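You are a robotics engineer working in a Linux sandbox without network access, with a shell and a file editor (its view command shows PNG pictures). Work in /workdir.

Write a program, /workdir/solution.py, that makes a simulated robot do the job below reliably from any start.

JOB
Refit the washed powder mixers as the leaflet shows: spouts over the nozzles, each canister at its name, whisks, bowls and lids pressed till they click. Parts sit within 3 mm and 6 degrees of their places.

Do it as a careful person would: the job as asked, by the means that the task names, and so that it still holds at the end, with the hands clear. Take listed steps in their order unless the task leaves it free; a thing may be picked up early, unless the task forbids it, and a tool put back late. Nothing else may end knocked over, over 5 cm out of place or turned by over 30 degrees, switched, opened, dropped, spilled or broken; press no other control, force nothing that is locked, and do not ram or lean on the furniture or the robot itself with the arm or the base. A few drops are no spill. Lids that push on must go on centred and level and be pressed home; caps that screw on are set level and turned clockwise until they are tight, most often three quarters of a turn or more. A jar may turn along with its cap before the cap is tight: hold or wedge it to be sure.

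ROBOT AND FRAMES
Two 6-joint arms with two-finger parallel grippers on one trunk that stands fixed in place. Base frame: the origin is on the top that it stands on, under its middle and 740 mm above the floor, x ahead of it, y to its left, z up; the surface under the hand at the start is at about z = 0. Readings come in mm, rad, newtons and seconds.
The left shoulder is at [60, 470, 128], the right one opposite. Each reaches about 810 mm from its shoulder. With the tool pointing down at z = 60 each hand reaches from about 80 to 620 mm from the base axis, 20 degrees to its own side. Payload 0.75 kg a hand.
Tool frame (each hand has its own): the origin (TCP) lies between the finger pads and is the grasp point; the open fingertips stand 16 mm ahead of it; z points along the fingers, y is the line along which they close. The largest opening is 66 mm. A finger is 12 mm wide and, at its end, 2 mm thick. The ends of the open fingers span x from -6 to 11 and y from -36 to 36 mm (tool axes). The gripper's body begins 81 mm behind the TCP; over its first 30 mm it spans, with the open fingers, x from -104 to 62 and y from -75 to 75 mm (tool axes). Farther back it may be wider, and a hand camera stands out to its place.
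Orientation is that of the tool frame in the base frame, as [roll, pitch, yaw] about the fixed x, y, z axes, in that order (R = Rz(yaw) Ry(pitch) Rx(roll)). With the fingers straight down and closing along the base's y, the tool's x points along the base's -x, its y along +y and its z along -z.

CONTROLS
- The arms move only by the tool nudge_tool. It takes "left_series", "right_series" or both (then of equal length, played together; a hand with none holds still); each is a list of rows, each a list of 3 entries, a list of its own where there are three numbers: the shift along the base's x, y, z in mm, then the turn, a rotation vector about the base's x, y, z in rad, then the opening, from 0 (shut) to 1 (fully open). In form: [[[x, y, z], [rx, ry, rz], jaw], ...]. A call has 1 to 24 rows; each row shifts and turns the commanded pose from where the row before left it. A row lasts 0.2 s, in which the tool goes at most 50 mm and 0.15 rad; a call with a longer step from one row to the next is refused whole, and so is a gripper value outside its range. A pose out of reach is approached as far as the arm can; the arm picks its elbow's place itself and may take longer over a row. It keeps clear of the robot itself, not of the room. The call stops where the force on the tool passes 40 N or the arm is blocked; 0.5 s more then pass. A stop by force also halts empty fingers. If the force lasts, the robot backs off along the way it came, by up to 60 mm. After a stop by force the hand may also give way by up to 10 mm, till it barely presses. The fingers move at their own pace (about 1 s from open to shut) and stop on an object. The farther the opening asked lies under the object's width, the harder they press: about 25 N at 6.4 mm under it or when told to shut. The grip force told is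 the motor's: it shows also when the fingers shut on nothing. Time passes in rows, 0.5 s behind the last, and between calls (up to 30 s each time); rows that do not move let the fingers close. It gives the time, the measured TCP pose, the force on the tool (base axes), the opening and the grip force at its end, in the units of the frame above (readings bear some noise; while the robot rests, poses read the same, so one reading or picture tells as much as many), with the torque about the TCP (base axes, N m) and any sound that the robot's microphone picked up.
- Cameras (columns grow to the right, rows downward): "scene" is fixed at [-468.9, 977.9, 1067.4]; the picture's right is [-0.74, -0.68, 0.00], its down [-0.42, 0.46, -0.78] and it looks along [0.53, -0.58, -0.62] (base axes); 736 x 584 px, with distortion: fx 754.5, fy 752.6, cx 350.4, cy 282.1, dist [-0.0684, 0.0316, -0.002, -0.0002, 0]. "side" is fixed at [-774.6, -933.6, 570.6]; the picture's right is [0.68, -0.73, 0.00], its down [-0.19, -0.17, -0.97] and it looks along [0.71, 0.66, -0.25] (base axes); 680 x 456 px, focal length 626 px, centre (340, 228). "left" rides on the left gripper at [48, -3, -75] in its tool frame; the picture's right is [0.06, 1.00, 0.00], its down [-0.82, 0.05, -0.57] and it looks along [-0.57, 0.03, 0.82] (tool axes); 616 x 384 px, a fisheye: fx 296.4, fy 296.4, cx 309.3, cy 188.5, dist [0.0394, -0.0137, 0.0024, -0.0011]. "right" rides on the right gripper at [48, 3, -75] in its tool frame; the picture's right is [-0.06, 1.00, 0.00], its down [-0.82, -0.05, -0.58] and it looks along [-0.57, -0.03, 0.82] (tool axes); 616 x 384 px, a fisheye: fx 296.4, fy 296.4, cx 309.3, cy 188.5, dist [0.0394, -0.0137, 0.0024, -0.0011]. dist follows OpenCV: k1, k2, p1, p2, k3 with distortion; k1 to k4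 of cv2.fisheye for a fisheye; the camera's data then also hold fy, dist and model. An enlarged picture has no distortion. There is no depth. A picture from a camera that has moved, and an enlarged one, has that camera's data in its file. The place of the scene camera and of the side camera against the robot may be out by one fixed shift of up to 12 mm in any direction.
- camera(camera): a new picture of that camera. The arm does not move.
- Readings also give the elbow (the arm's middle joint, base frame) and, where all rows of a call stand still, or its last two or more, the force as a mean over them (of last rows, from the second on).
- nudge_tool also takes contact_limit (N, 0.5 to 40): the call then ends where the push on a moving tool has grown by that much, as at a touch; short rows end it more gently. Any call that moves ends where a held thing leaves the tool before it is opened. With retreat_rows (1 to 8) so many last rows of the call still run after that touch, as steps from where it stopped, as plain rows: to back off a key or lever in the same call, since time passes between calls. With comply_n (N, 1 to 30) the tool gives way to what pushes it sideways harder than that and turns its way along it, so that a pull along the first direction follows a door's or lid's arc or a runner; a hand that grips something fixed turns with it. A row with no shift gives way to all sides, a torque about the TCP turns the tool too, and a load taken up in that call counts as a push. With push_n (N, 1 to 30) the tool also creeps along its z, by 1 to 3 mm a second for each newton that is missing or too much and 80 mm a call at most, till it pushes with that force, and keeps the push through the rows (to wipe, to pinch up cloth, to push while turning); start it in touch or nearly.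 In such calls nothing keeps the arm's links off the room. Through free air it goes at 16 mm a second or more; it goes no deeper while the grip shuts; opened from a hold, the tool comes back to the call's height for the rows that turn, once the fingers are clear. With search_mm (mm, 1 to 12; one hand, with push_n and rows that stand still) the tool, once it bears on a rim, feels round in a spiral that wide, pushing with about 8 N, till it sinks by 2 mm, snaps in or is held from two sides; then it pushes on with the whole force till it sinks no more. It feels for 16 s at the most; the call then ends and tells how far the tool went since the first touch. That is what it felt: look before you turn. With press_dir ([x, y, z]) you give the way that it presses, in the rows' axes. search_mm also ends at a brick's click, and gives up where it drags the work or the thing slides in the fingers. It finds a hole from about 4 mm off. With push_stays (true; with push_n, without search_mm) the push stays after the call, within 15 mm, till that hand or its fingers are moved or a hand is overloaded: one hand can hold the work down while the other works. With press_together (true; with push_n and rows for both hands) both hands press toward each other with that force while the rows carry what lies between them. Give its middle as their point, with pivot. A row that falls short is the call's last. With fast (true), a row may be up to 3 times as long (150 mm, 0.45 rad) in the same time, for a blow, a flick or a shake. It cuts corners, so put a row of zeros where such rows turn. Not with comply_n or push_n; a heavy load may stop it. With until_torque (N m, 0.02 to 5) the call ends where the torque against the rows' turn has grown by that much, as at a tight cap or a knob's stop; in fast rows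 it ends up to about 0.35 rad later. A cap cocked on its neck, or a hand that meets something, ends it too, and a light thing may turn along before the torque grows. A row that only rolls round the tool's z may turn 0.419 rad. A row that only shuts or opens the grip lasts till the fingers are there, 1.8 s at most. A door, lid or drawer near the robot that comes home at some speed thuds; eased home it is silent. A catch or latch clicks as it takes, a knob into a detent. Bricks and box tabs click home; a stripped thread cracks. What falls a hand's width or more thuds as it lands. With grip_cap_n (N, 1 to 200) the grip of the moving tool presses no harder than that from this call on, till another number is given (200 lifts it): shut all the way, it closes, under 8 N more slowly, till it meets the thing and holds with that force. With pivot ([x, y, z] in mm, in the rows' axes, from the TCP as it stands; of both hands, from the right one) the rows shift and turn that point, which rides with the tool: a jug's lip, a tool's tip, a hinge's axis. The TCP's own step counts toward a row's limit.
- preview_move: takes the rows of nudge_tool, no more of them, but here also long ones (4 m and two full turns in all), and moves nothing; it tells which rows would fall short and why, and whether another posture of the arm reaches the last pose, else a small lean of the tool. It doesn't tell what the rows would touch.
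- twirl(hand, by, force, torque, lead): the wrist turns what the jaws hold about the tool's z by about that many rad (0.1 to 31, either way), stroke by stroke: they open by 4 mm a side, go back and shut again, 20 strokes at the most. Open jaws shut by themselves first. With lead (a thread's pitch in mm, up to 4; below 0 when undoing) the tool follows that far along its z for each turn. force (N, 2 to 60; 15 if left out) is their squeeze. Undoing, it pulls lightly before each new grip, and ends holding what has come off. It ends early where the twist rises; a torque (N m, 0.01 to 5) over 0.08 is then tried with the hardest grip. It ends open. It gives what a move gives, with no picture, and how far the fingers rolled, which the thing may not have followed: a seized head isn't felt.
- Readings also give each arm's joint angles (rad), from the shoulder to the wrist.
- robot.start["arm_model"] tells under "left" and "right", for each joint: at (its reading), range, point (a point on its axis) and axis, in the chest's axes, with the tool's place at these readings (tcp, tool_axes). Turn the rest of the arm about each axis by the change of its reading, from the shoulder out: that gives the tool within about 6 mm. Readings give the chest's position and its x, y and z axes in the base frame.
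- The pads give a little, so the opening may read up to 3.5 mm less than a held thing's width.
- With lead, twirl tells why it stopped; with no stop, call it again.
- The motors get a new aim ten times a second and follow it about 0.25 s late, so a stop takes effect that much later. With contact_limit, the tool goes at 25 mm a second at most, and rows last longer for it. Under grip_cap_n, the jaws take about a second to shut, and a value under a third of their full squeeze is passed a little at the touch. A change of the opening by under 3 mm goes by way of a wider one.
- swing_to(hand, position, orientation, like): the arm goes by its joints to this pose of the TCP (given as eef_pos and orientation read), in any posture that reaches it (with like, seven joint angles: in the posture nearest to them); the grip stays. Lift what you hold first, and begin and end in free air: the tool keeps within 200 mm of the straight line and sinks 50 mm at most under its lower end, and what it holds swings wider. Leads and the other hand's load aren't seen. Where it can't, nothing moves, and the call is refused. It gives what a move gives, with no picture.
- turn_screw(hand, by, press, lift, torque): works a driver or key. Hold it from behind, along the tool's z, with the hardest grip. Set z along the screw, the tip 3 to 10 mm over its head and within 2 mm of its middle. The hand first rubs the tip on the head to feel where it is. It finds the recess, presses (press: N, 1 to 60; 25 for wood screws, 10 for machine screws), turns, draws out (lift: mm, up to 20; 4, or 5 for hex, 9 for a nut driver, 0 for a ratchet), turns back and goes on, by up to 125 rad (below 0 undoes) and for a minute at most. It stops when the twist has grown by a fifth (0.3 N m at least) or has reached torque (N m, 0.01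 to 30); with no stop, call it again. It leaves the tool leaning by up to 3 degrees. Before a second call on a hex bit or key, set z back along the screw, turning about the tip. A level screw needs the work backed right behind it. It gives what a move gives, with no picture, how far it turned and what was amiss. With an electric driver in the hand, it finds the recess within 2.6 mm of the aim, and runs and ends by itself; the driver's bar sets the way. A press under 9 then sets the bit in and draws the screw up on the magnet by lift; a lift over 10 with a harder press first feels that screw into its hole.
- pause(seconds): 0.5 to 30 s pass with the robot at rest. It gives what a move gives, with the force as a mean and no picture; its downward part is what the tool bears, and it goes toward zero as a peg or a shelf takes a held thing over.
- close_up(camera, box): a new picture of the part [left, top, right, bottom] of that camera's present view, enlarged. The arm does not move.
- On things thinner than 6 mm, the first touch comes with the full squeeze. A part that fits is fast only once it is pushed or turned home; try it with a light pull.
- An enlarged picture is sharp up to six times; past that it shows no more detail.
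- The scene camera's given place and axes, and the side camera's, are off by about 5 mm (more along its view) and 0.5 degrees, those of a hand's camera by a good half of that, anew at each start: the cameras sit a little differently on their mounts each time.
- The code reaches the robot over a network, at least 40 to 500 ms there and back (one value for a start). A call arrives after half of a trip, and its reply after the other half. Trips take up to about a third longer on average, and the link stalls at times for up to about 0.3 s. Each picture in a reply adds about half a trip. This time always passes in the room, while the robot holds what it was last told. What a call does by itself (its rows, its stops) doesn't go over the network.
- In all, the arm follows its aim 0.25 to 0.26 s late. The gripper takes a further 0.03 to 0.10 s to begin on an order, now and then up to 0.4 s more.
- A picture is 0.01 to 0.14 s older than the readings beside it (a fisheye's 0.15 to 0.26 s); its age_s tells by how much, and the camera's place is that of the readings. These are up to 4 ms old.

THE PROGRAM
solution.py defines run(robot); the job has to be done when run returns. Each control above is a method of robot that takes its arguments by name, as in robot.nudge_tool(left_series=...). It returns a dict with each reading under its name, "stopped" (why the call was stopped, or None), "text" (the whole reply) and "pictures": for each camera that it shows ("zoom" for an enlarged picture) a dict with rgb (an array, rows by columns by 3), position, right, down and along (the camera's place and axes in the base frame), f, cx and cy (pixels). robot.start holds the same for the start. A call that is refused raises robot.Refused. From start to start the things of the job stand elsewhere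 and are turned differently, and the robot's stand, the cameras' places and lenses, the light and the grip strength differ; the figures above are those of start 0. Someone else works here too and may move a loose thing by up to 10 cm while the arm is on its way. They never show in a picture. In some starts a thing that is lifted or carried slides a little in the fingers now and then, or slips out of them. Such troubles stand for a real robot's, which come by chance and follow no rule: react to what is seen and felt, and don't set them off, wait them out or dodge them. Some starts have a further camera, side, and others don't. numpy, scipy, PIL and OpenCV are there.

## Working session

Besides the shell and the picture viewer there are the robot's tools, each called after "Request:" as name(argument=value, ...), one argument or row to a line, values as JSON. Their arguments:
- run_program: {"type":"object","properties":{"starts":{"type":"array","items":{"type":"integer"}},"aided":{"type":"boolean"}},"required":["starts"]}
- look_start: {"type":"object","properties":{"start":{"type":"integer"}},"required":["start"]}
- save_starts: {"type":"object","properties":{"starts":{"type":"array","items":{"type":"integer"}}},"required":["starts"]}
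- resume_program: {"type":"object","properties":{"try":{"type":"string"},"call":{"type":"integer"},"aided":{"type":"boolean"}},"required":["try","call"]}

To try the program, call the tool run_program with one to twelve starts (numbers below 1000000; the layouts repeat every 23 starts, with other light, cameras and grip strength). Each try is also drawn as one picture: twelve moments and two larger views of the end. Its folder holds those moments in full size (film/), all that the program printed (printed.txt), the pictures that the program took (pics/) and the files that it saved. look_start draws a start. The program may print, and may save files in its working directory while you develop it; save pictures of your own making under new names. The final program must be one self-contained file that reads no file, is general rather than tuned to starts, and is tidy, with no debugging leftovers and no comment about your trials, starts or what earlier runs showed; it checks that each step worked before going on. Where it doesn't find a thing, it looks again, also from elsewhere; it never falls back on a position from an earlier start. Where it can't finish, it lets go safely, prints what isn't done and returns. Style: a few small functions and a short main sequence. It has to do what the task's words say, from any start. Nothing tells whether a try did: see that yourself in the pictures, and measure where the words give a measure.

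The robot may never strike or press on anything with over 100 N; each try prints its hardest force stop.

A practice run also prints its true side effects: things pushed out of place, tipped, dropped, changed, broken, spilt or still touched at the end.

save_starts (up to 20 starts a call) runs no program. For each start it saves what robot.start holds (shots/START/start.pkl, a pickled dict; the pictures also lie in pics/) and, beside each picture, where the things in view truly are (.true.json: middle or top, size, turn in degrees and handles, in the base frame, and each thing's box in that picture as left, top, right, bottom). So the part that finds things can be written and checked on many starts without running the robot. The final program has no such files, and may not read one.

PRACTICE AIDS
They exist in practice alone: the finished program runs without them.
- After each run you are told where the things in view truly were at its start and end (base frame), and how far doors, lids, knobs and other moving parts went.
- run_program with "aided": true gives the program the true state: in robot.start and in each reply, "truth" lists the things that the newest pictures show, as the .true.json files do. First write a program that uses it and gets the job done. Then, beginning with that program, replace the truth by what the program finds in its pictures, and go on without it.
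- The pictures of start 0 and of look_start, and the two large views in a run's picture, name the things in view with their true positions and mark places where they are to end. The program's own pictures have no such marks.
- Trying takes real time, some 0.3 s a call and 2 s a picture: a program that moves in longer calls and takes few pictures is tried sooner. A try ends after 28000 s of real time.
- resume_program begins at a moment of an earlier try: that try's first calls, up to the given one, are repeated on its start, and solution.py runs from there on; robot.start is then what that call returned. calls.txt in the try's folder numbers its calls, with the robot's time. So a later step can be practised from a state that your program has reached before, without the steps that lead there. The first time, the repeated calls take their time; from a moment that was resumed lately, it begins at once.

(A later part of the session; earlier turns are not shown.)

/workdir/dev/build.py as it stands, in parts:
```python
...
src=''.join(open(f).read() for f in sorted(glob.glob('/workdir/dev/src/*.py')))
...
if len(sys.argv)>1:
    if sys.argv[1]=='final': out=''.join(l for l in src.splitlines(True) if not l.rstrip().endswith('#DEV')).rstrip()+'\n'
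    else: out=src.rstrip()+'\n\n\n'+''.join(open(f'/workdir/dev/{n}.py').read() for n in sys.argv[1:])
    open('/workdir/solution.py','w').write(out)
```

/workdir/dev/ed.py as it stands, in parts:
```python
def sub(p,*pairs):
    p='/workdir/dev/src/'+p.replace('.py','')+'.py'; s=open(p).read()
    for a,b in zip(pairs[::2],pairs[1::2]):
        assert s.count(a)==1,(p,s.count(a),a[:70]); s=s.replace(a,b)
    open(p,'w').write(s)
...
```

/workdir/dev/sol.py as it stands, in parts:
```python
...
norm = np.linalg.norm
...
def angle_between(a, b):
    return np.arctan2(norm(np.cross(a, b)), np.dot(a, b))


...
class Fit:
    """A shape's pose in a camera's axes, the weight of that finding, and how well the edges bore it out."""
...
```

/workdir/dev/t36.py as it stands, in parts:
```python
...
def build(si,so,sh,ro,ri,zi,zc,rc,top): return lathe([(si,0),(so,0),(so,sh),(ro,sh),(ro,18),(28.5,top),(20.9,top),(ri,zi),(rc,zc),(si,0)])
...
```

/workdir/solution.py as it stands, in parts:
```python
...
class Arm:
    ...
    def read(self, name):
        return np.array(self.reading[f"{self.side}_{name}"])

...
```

```bash
cd /workdir; sed -n 1601,1960p solution.py | head -c 29500
```

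```text
def holds(arm):
    return arm.load is not None and 0.3 * arm.load.width < arm.read("finger_gap") < arm.load.width + 5


def held_shape(arm):
    """The shape of the held part; a seal that is gripped across is pressed flat."""
    part = arm.load
    scale = min(1, (arm.read("finger_gap") + 0.5) / part.width) if part.kind is SEAL and part.width > 30 else 1
    return part.kind.shape.placed(inv(part.in_hand) @ np.diag([1, scale, 1, 1]) @ part.in_hand)


def sight_load(arm, view):
    """Measure how the part sits in the fingers, in which it may have slid or swung."""
    part, tool = arm.load, arm.tool()
    if not holds(arm):
        raise Trouble(f"the {part.kind.name} is not in the fingers")
    doubt = both(tool[:3, :3]) @ spread((3, 1, 3), (2, 6, 3)) @ both(tool[:3, :3]).T
    fits = []
    for swing, mm in ((0, 1.5), (0, 8), (10, 8), (-10, 8), (22, 8), (-22, 8)):
        T = tool @ pose(rot(swing * DEG * Y)) @ part.in_hand
        A = lever(T[:3, 3] - tool[:3, 3])
        fits.append(measure(view, held_shape(arm), T, A @ doubt @ A.T, reach=pixels_for(view, tool, mm), stages=(12, 6, 4)))
        best = max(fits, key=lambda fit: fit.support - 0.01 * norm(fit.T[:3, 3] - (tool @ part.in_hand)[:3, 3]))
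        if len(fits) > 1 and best.support > 0.62:
            break
    if best.support > 0.45:
        part.in_hand = inv(tool) @ headed(view, part.kind, best.T)[0]


def sight_machine_closely(bench, arm, view, part):
    """Put the hand's pose right by the machine, past a part."""
    machine, T = bench.gauge.machine, part.T if part.in_hand is None else arm.tool() @ part.in_hand
    screens = part.kind.shape.edgeless().placed(T)
    for thing in bench.standing(part):
        screens += thing.kind.shape.edgeless().placed(thing.T) if thing.lane else NOTHING
    fit = measure(view, bench.landmark(part), machine, camera_doubt(view, machine, 2, 0.4), screens,
                  reach=pixels_for(view, T, 3), stages=(9, 5, 3, 3))
    if fit.support > 0.42:
        arm.fix = machine @ inv(fit.T) @ arm.fix
        view.camera = arm.tool() @ arm.mount


def take(bench, pick):
    """Pick a part up."""
    arm, part, kind = pick.arm, pick.part, pick.part.kind
    bench.clear_for(arm)
    arm.jaw, arm.fix = opening(pick.width) / FULL_GAP, np.eye(4)
    travel(arm, backed(part.T @ pick.open, *approach(pick.steep, 60)), bench.solids())
    see(bench, arm, part, 6)
    arm.settle(backed(part.T @ pick.open, *approach(pick.steep, 20)), within=2.5, level=5)
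    see(bench, arm, part, 1.5)
    arm.settle(part.T @ pick.open, within=1.5, level=2)
    part.in_hand, part.width, arm.load = inv(arm.tool()) @ part.T @ pick.open @ inv(pick.held), pick.width, part
    part.in_hand[1, 3] -= (part.in_hand @ pick.held)[1, 3]
    arm.grip(0, grip_cap_n=kind.squeeze)
    if not holds(arm) or arm.slide(backed(arm.tool(), *lift(pick.steep, part.T))):
        raise Trouble(f"the {kind.name} did not come up")
    sight_load(arm, arm.look(around(arm.tool() @ part.in_hand, kind, 12)))


def sight(bench, arm, seat):
    """Measure the held part and the hand against the machine; tell how far the part is from the seat."""
    part = arm.load
    view = arm.look(np.vstack([around(arm.tool() @ part.in_hand, part.kind, 8), around(seat, part.kind, 45)]))
    sight_load(arm, view)
    sight_machine_closely(bench, arm, view, part)
    return offset(arm.tool() @ part.in_hand, seat)




def push(arm, force, rows=6, **options):
    """Bear down with that force, and tell whether something clicked."""
    arm.play([STILL] * rows, push_n=force, press_dir=[0, 0, -1], **options)
    return clicked(arm)


def clicked(arm):
    return "snap" in (arm.reading.get("heard") or "")


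def best_turn(bench, arm, T):
    """Of the poses that look the same as T, the one that the hand reaches best with its load."""
    part = arm.load
    ways = turned_ways(T, part.kind.turns)
    costs = tool_costs(arm, ways @ inv(part.in_hand), part.width, place_way(part.kind.hover), bench.solids())
    if np.isinf(costs.min()):
        raise Trouble(f"the {part.kind.name} cannot be set there as it is held")
    return ways[costs.argmin()]


def lower_to(arm, T, height, **options):
    arm.settle(backed(T @ inv(arm.load.in_hand), height, 0), arm.load.in_hand[:3, 3], **options)


def press_home(bench, arm, seat, leeway, forces):
    """Lower the held part from just over its seat and press it in; tell whether it went home.  If it comes down
    on the rim, it feels for the way, but only within the leeway (mm), and is never pressed hard off centre."""
    part, kind = arm.load, arm.load.kind
    way = seat[:3, 3] - (arm.tool() @ part.in_hand)[:3, 3]
    arm.slide(shifted(arm.tool(), np.maximum(way, -13)), 0.7)
    if clicked(arm) or push(arm, 5, 6 + int(kind.depth / 5)):
        return True
    miss = sight(bench, arm, seat)
    if miss[2] > kind.caught:
        if norm(miss[:2]) > leeway:
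            return False
        if push(arm, 8, search_mm=4):
            return True
        miss = sight(bench, arm, seat)
    if kind.clicks:
        return norm(miss[:2]) < 3.2 and miss[2] > -5 and any(push(arm, force) for force in forces)
    return miss[2] < kind.depth - 4


def withdraw(arm, up, back):
    """Draw the hand up and back; after pressing, the first go may fall short."""
    goal = backed(arm.tool(), up, back)
    for _ in range(3):
        if arm.slide(goal) or norm(offset(goal, arm.tool())[:3]) < 8:
            break


def let_go(arm, T):
    """Open and draw back, leaving the part at T."""
    part = arm.load
    arm.grip(opening(part.width), grip_cap_n=200)
    part.T, part.in_hand, arm.load = T, None, None
    withdraw(arm, *RETREAT)


def ease_off(arm):
    push(arm, 1, 4, comply_n=1)


def pat_down(bench, arm, seal, T):
    """Press with the fingertips on the highest point of a seal that sits cocked on its boss, at T."""
    rim, tip, solids = apply(turned_ways(T, 24), [(17.7, 0, 9)])[:, 0], (3.9, 0, 15.9), bench.solids(seal)
    tools = hand_pose(rim[rim[:, 2].argmax()], *grid(ROUND, (0, 10, 20, 30)) * DEG) @ inv(flat(*tip))
    costs = tool_costs(arm, tools, 0, [(20, 0), RETREAT], solids) + norm(tools[:, :3, 0] - arm.tool()[:3, 0], axis=1)
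    arm.jaw = 0
    travel(arm, backed(tools[costs.argmin()], 20, 0), solids)
    arm.settle(backed(tools[costs.argmin()], 5, 0), tip)
    push(arm, 8, 10)
    withdraw(arm, *RETREAT)
    arm.grip(FULL_GAP)


def inspect(bench, arm, part):
    """Measure a part that should be in its seat at part.T, or else is cocked there: its pose, and how well that is borne out."""
    kind, view, screens = part.kind, arm.look(around(part.T, part.kind, 35)), bench.screens(part.T, part)
    sight_machine_closely(bench, arm, view, part)

    def fit_from(T, mm):
        return measure(view, kind.shape, T, spread(mm, 2 * mm), screens, reach=pixels_for(view, T, 2 * mm), stages=(12, 6, 4))

    best, tilt = fit_from(part.T, 1), min(0.26, kind.depth / kind.size.min())
    others = [fit_from(part.T, 5)]
    if best.support < 0.64:
        others += [fit_from(moved(part.T, np.r_[Z * kind.depth / 2, turn(2, a * DEG) @ X * tilt]), 3.5) for a in range(0, 360, 45)]
    fit = max([best] + others, key=lambda fit: fit.support + 0.1 * (fit is best))
    return headed(view, kind, fit.T, screens)[0], fit.support


def is_home(kind, miss):
    return norm(miss[:2]) < 3.5 and miss[2] < 3 and norm(miss[3:5]) < 6 * DEG and (kind.turns > 2 or abs(miss[5]) < 6 * DEG)


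def check_seat(bench, arm, part):
    """Look whether a part that was let go sits in its seat, from other sides too if in doubt; if not, it is loose again."""
    kind, seat = part.kind, part.T
    for side in (0.4, -0.4, None):
        T, support = inspect(bench, arm, part)
        if support > 0.58 and is_home(kind, offset(T, seat)):
            part.lane = part.bound
            return
        if side and kind is SEAL and support > 0.55 and norm(offset(T, seat)[:2]) < 5:
            pat_down(bench, arm, part, T)
        elif side:
            travel(arm, viewpoint(arm, seat[:3, 3], (0.5, side, -1), 210, bench.solids()), bench.solids())
    part.T = T
    if support < 0.5:
        bench.lose(part)
    raise Trouble(f"the {kind.name} is not right in its seat")


def put_on(bench, arm):
    """Seat the held part.  A seal is only started on its boss, and drops the rest of the way."""
    part, kind = arm.load, arm.load.kind
    seat = best_turn(bench, arm, bench.seat(kind, part.bound))
    travel(arm, backed(seat @ inv(part.in_hand), kind.hover + 3, 0), bench.solids())
    for leeway, forces in ((1.8, (13, 20)), (1.8, (13, 20)), (3, (13, 20)), (5, (13, 20, 28))):
        sight(bench, arm, seat)
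        lower_to(arm, seat, kind.depth + 9, within=1.5)
        sight(bench, arm, seat)
        lower_to(arm, seat, kind.depth + 3.5, within=0.8, heading=min(0.025, 0.9 / kind.size.max()))
        if kind is SEAL:
            lower_to(arm, seat, kind.depth - 3, within=0.8, level=2.5, tries=3)
        elif press_home(bench, arm, seat, leeway, forces):
            ease_off(arm)
        else:
            withdraw(arm, kind.depth + 12 - (arm.tool() @ part.in_hand - seat)[2, 3], 0)
            continue
        let_go(arm, seat)
        return check_seat(bench, arm, part)
    raise Trouble(f"the {kind.name} does not go home")


def put_down(bench, arm):
    """Set the held part down on the table, at a place from which it can be taken to a seat.
    A part that is let go aslant falls as it may, and has to be looked for."""
    part = arm.load
    arm.fix = np.eye(4)
    T = best_turn(bench, arm, stopover(bench, arm, bench.seat(part.kind, part.bound)))
    travel(arm, backed(T @ inv(part.in_hand), 30, 0), bench.solids())
    sight_load(arm, arm.look(around(T, part.kind, 30)))
    lower_to(arm, T, 3, within=3)
    if upright(T):
        push(arm, 3)
        ease_off(arm)
    let_go(arm, shifted(T, (arm.tool() @ part.in_hand - T)[:3, 3] * [1, 1, 0]))
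    if not upright(T):
        bench.lose(part)


# ----------------------------------------------------------------- the job

def rider(bench, part):
    """The loose part that lies on this one, or else the part itself."""
    for other in bench.standing(part):
        points = apply(other.T, other.kind.specks)
        above = points[:, 2].mean() > apply(part.T, part.kind.specks)[:, 2].mean()
        inside = clearances(np.insert(points, 3, 0, axis=1), set_at(part.T, part.kind.solids)) < -1
        if other.kind is NOZZLE and other.lane is None and above and inside.any():
            other.bound = LANES[0] if other.T[1, 3] > bench.gauge.machine[1, 3] else LANES[1]
            return other
    return part


def recover(bench, kind, lanes):
    """Find a missing part.  If it has fallen into the seat of one of the lanes and need not click, it may stay there."""
    part = look_for(bench, kind)
    for lane in lanes:
        seat = min(turned_ways(bench.seat(kind, lane), kind.turns), key=lambda way: norm(offset(way, part.T)[3:]))
        if norm((part.T - seat)[:2, 3]) < 5 and part.T[2, 2] > 0.9 and not kind.clicks:
            part.T, part.bound, arm = seat, lane, bench.nearest_arm(seat[:3, 3])
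            bench.clear_for(arm)
            check_seat(bench, arm, part)


def next_pick(bench, kind, lanes):
    """The easiest pick that brings a part of that kind nearer to one of the lanes."""
    picks = []
    for part, part.bound in zip(sorted(bench.loose(kind), key=lambda part: -part.T[1, 3]), lanes):
        top = rider(bench, part)
        picks.append(plan_pick(bench, top, bench.seat(kind, part.bound) if top is part else None))
    pick = min(picks, key=lambda pick: pick.cost + 3 * (not pick.direct))
    if np.isinf(pick.cost):
        bench.lose(pick.part)
        raise Trouble(f"no hand can get at the {pick.part.kind.name}")
    return pick


def give_up_load(bench, arm):
    """A part has left the fingers: it may have fallen into its seat, if it need not click, or else it is lost."""
    part, T = arm.load, arm.tool() @ arm.load.in_hand
    seat = bench.seat(part.kind, part.bound)
    if norm((T - seat)[:2, 3]) < 15 and (T - seat)[2, 3] < 70 and not part.kind.clicks:
        let_go(arm, seat)
        check_seat(bench, arm, part)
    else:
        part.T, part.in_hand, arm.load = T, None, None
        bench.lose(part)
        arm.grip(opening(part.width), grip_cap_n=200)


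def free_hands(bench):
    """After trouble: set down what is still held, and take the open hands up and away from the work."""
    for arm in bench.arms:
        if arm.load:
            arm.grip(0)
        if holds(arm):
            withdraw(arm, 25, 0)
            arm.grip(0)
        if holds(arm):
            put_down(bench, arm)
        elif arm.load:
            give_up_load(bench, arm)
        if arm_clearance(arm, arm.true_joints()[None], hand_balls(0), bench.solids())[0] < 15 or arm.tool()[2, 3] < 110:
            withdraw(arm, *RETREAT)
        arm.fix = np.eye(4)


def refit(bench, kind, lanes):
    """Seat a part of that kind in each of the lanes.  After trouble, try anew and shun the postures in which it came."""
    troubles, troubled = [], False
    for arm in bench.arms:
        arm.shunned = []
    for _ in range(24):
        try:
            if troubled:
                free_hands(bench)
            troubled, empty = False, [lane for lane in lanes if not bench.is_seated(kind, lane)]
            if not empty:
                return
            if len(bench.loose(kind)) < len(empty):
                recover(bench, kind, empty)
                continue
            pick = next_pick(bench, kind, empty)
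            take(bench, pick)
            (put_on if pick.direct else put_down)(bench, pick.arm)
        except Trouble as trouble:
            troubles, troubled = troubles + [str(trouble)], True
            if troubles.count(str(trouble)) > 4:
                raise
            print(f"Trying again: {trouble}")
            for arm in bench.arms:
                arm.shunned.append(arm.true_joints())
    raise Trouble(f"the {kind.name} could not be fitted")


def steps(matcha):
    """The leaflet's steps, given the lane that is named MATCHA."""
    return ([(kind, LANES) for kind in (SEAL, WHISK, NOZZLE, BOWL, TRAP)]
            + [(MATCHA, [matcha]), (COCOA, [-matcha]), (LID, LANES)])


def park(bench):
    """Let go of anything still held and take both hands home."""
    for _ in range(3):
        try:
            free_hands(bench)
            return bench.clear_for(None)
        except Trouble as trouble:
            print(f"While parking: {trouble}")


def report(bench):
    for kind, lanes in steps(LANES[0]):
        missing = len(lanes) - sum(thing.kind is kind and thing.lane is not None for thing in bench.things)
        if missing:
            print(f"Not done: {missing} {kind.name} still to be fitted")


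def run(robot):
    bench = Bench(robot)
    try:
        matcha = take_stock(bench, survey(bench))
        for kind, lanes in steps(matcha):
            refit(bench, kind, lanes)
    except Trouble as trouble:
        print(f"Giving up: {trouble}")
    park(bench)
    report(bench)
```

```bash
cd /workdir; grep -n -B3 -A4 "fit = Fit(T, weight" dev/src/*.py | cut -c1-200; grep -n -B14 "^def push" dev/src/m_work.py | cut -c1-170; grep -ln "angle_between" dev/*.py; sed -n 98,110p dev/src/a_geom.py; sed -n 1128,1182p solution.py
```

```text
dev/src/d_view.py-121-            w = vote / (6 * (noise ** 2 + 0.3 * width ** 2))
dev/src/d_view.py-122-            weight = J.T @ (J * w[:, None])
dev/src/d_view.py-123-            T = moved(T, np.linalg.solve(weight + prior, J.T @ (w * miss) - prior @ offset(T, start)))
dev/src/d_view.py:124:    fit = Fit(T, weight, np.average(vote, weights=1 / (0.3 + rows[:, 13])), len(rows))
dev/src/d_view.py-125-    fit.rows, fit.vote, fit.miss, fit.normals, fit.w = rows, vote, miss, normals, w  #DEV
dev/src/d_view.py-126-    return fit
dev/src/d_view.py-127-
dev/src/d_view.py-128-
96-
97-def sight(bench, arm, seat):
98-    """Measure the held part and the hand against the machine; tell how far the part is from the seat."""
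99-    part = arm.load
100-    view = arm.look(np.vstack([around(arm.tool() @ part.in_hand, part.kind, 8), around(seat, part.kind, 45)]))
101-    sight_load(arm, view)
102-    sight_machine_closely(bench, arm, view, part)
103-    return offset(arm.tool() @ part.in_hand, seat)
104-
105-
106-def tell(arm, seat, tag):  #DEV
107-    log('  ', tag, f1(offset(arm.tool() @ arm.load.in_hand, seat) * K6), 'F', f1(arm.read('contact_force')), 'gap', arm.read('finger_gap'))  #DEV
108-
109-
110:def push(arm, force, rows=6, **options):
dev/sol.py
dev/sol22.py


def wrap(angle):
    return (angle + np.pi) % (2 * np.pi) - np.pi


def angle_between(a, b):
    return np.arctan2(norm(np.cross(a, b)), np.dot(a, b))


    """How to pick a part up: so that it can go to the seat, unless that is much the harder way."""
    kind, solids = part.kind, bench.solids(part)
    picks = np.array([pick_costs(arm, kind.grasps, part, solids) for arm in bench.arms])
    easiest = Pick(bench, part, kind.grasps, picks)
    if easiest.cost > 5:
        rough = Pick(bench, part, kind.rough, [3 + pick_costs(arm, kind.rough, part, solids) for arm in bench.arms])
        easiest = min(easiest, rough, key=lambda pick: pick.cost)
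    if seat is None:
        return easiest
    direct = Pick(bench, part, kind.grasps, picks + [place_costs(arm, kind, seat, solids) for arm in bench.arms], True)
    return direct if direct.cost < easiest.cost + 4 else easiest


def stopover_costs(bench, arm, seat, places):
    """For each place (24 headings at each spot), what it costs to set the load down there and take it on to the seat."""
    part, kind, grasps, solids = arm.load, arm.load.kind, arm.load.kind.grasps, bench.solids()
    rim = kind.shape.edges[::len(kind.shape.edges) // 40, :3]
    room = clearances(np.insert(apply(places, rim), 3, 0, axis=2), solids).min(1)
    alike = kind.turns if upright(places[0]) else 1

    def from_above(tool):
        return min(turned_ways(np.eye(4), kind.turns) @ tool, key=lambda way: (places[0] @ way)[2, 2])

    def costs_at(arm, tool, width):
        costs = np.full(len(places), np.inf)
        costs[room > 15] = tool_costs(arm, places[room > 15] @ from_above(tool), width, place_way(35), solids)
        return costs.reshape(-1, alike, 24 // alike).min(1, keepdims=True).repeat(alike, 1).ravel()

    onward = np.array([place_costs(other, kind, seat, solids) + grasps.dislike for other in bench.arms])
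    handy = [n for n in np.unique(grasps.family, return_index=True)[1] if (places[0] @ from_above(grasps.held[n]))[2, 2] < -0.6]
    best = sorted(itertools.product((0, 1), handy), key=lambda pair: onward[pair])[:6]
    costs = functools.reduce(np.minimum, [onward[a, n] + costs_at(bench.arms[a], grasps.held[n], grasps.width[n]) for a, n in best], 30)
    own = costs_at(arm, inv(part.in_hand), part.width)
    return np.where(own < 8, costs + own + (np.maximum(0, 45 - room) / 15) ** 2, np.inf)


def stopover(bench, arm, seat):
    """A free place on the table where the hand can set its load down, as nearly upright as may be.
    A part that is to tip upright from a steep slant is let go a little higher, to leave room for the hand."""
    part, back = arm.load, -inv(arm.load.in_hand)[:3, 2]
    x, y, yaw = grid(range(90, 480, 30), range(-330, 331, 30), np.array(ROUND) * DEG)
    for pitch in part.kind.pitches:
        places = flat(x, y, 25 * (45 < pitch < 78), yaw) @ tipped(part.kind.shape, pitch, np.arctan2(back[1], back[0]))
        costs = stopover_costs(bench, arm, seat, places)
        if np.isfinite(costs.min()):
            return places[np.argmin(costs + norm(places[:, :3, 3] - arm.tool()[:3, 3], axis=1) / 600)]
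    raise Trouble(f"no free place for the {part.kind.name}")
# --------------------------------------------------------------- the bench

UNSEEN = [cuboid(0, 800, -650, 650, 0, 110), cuboid(170, 560, -200, 200, 0, 150), cuboid(560, 800, -650, 650, 0, 270)]


class Bench:
    """All that the program knows of the table."""
```

```bash
cd /workdir; cat > /tmp/e1.py <<'E'
from ed import *
sub('a_geom','''def angle_between(a, b):
    return np.arctan2(norm(np.cross(a, b)), np.dot(a, b))


''','')
sub('d_view','''    fit = Fit(T, weight, np.average(vote, weights=1 / (0.3 + rows[:, 13])), len(rows))
    fit.rows, fit.vote, fit.miss, fit.normals, fit.w = rows, vote, miss, normals, w  #DEV
    return fit
''','''    return Fit(T, weight, np.average(vote, weights=1 / (0.3 + rows[:, 13])), len(rows))
''')
E
cat dev/ed.py | head -20; grep -n "fit\.\(rows\|vote\|miss\|normals\|w\)\b" dev/x_run.py dev/src/*.py | cut -c1-120; tail -c 120 dev/src/j_plan.py | cat -A | tail -3; head -c 100 dev/src/k_bench.py
```

```text
def sub(p,*pairs):
    p='/workdir/dev/src/'+p.replace('.py','')+'.py'; s=open(p).read()
    for a,b in zip(pairs[::2],pairs[1::2]):
        assert s.count(a)==1,(p,s.count(a),a[:70]); s=s.replace(a,b)
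    open(p,'w').write(s)
def swap(p,first,upto,new):
    """replace from the text `first` up to the text `upto` (None: the end)"""
    p='/workdir/dev/src/'+p.replace('.py','')+'.py'; s=open(p).read(); i=s.index(first); j=s.index(upto,i+1) if upto else len(s)
    open(p,'w').write(s[:i]+new+s[j:])
dev/src/d_view.py:125:    fit.rows, fit.vote, fit.miss, fit.normals, fit.w = rows, vote, miss, normals, w  #DEV
norm(places[:, :3, 3] - arm.tool()[:3, 3], axis=1) / 600)]$
    raise Trouble(f"no free place for the {part.kind.name}")$
# --------------------------------------------------------------- the bench

UNSEEN = [cuboid(0, 800
```

```bash
cd /workdir; PYTHONPATH=$PYTHONPATH:dev python3 /tmp/e1.py; printf '\n\n' >> dev/src/j_plan.py
python3 - <<'E'
p='/workdir/dev/build.py'; s=open(p).read()
s=s.replace("if sys.argv[1]=='final': out=''.join(l for l in src.splitlines(True) if not l.rstrip().endswith('#DEV')).rstrip()+'\\n'","if sys.argv[1]=='final': out=__import__('re').sub(r'\\n{4,}','\\n\\n\\n',''.join(l for l in src.splitlines(True) if not l.rstrip().endswith('#DEV')).rstrip()+'\\n')")
open(p,'w').write(s)
E
python3 dev/build.py final; python3 /tmp/unused.py; grep -n -B3 "^# ---" solution.py | grep -v "^--" | grep -vE "^[0-9]+-$" | cut -c1-80 | head -40; cp -r dev/src dev/src_v6; cp solution.py dev/final_v6.py
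```

```text
def run 1941
undefined set()
longest [(16, 'take'), (18, 'cheapest'), (18, 'press_home'), (20, 'find'), (20, 'put_on'), (21, 'solid'), (21, 'stopover_costs'), (24, 'sort_colours'), (26, 'refit'), (28, 'fit_shape')]
139
13-from scipy.sparse.csgraph import dijkstra
14-from scipy.spatial.transform import Rotation
16:# ---------------------------------------------------------------- geometry
99-    return (angle + np.pi) % (2 * np.pi) - np.pi
102:# ------------------------------------------------------------------ shapes
227-    return covered
230:# ------------------------------------------------- the machine and its part
291-               + lathe([(20, 0), (20, 450)], sides=8).placed(pose(rot(-20 * 
294:# ------------------------------------------------------------------ vision
417-    return Fit(T, weight, np.average(vote, weights=1 / (0.3 + rows[:, 13])),
420:# -------------------------------------------------------------------- arms
602-        return view
605:# ------------------------------------------------------------- calibration
678-        self.machine = moved(self.machine, step[36:])
681:# ------------------------------------------------------ obstacles and paths
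876-    raise Trouble(f"the hand was stopped on its way: {stopped}")
879:# ------------------------------------------------------- getting the bearin
905-    return measure(view, MACHINE, best.T, spread(10, 2), stages=(6, 4, 3))
908:# ------------------------------------------------------------ kinds of part
1042-        self.bound = self.lane = self.in_hand = self.width = None
1045:# ---------------------------------------------------------- choosing grasp
1169-    raise Trouble(f"no free place for the {part.kind.name}")
1172:# --------------------------------------------------------------- the bench
1244-    return int(mm * view.focal[0] / norm(T[:3, 3] - view.camera[:3, 3]))
1247:# ----------------------------------------------------------- finding thing
1455-    return matcha_lane(bench, views)
1458:# ---------------------------------------------------------- looking around
1567-    raise Trouble(f"a {kind.name} cannot be found")
1570:# ------------------------------------------------------- picking and placi
1819-        bench.lose(part)
1822:# ----------------------------------------------------------------- the job
```

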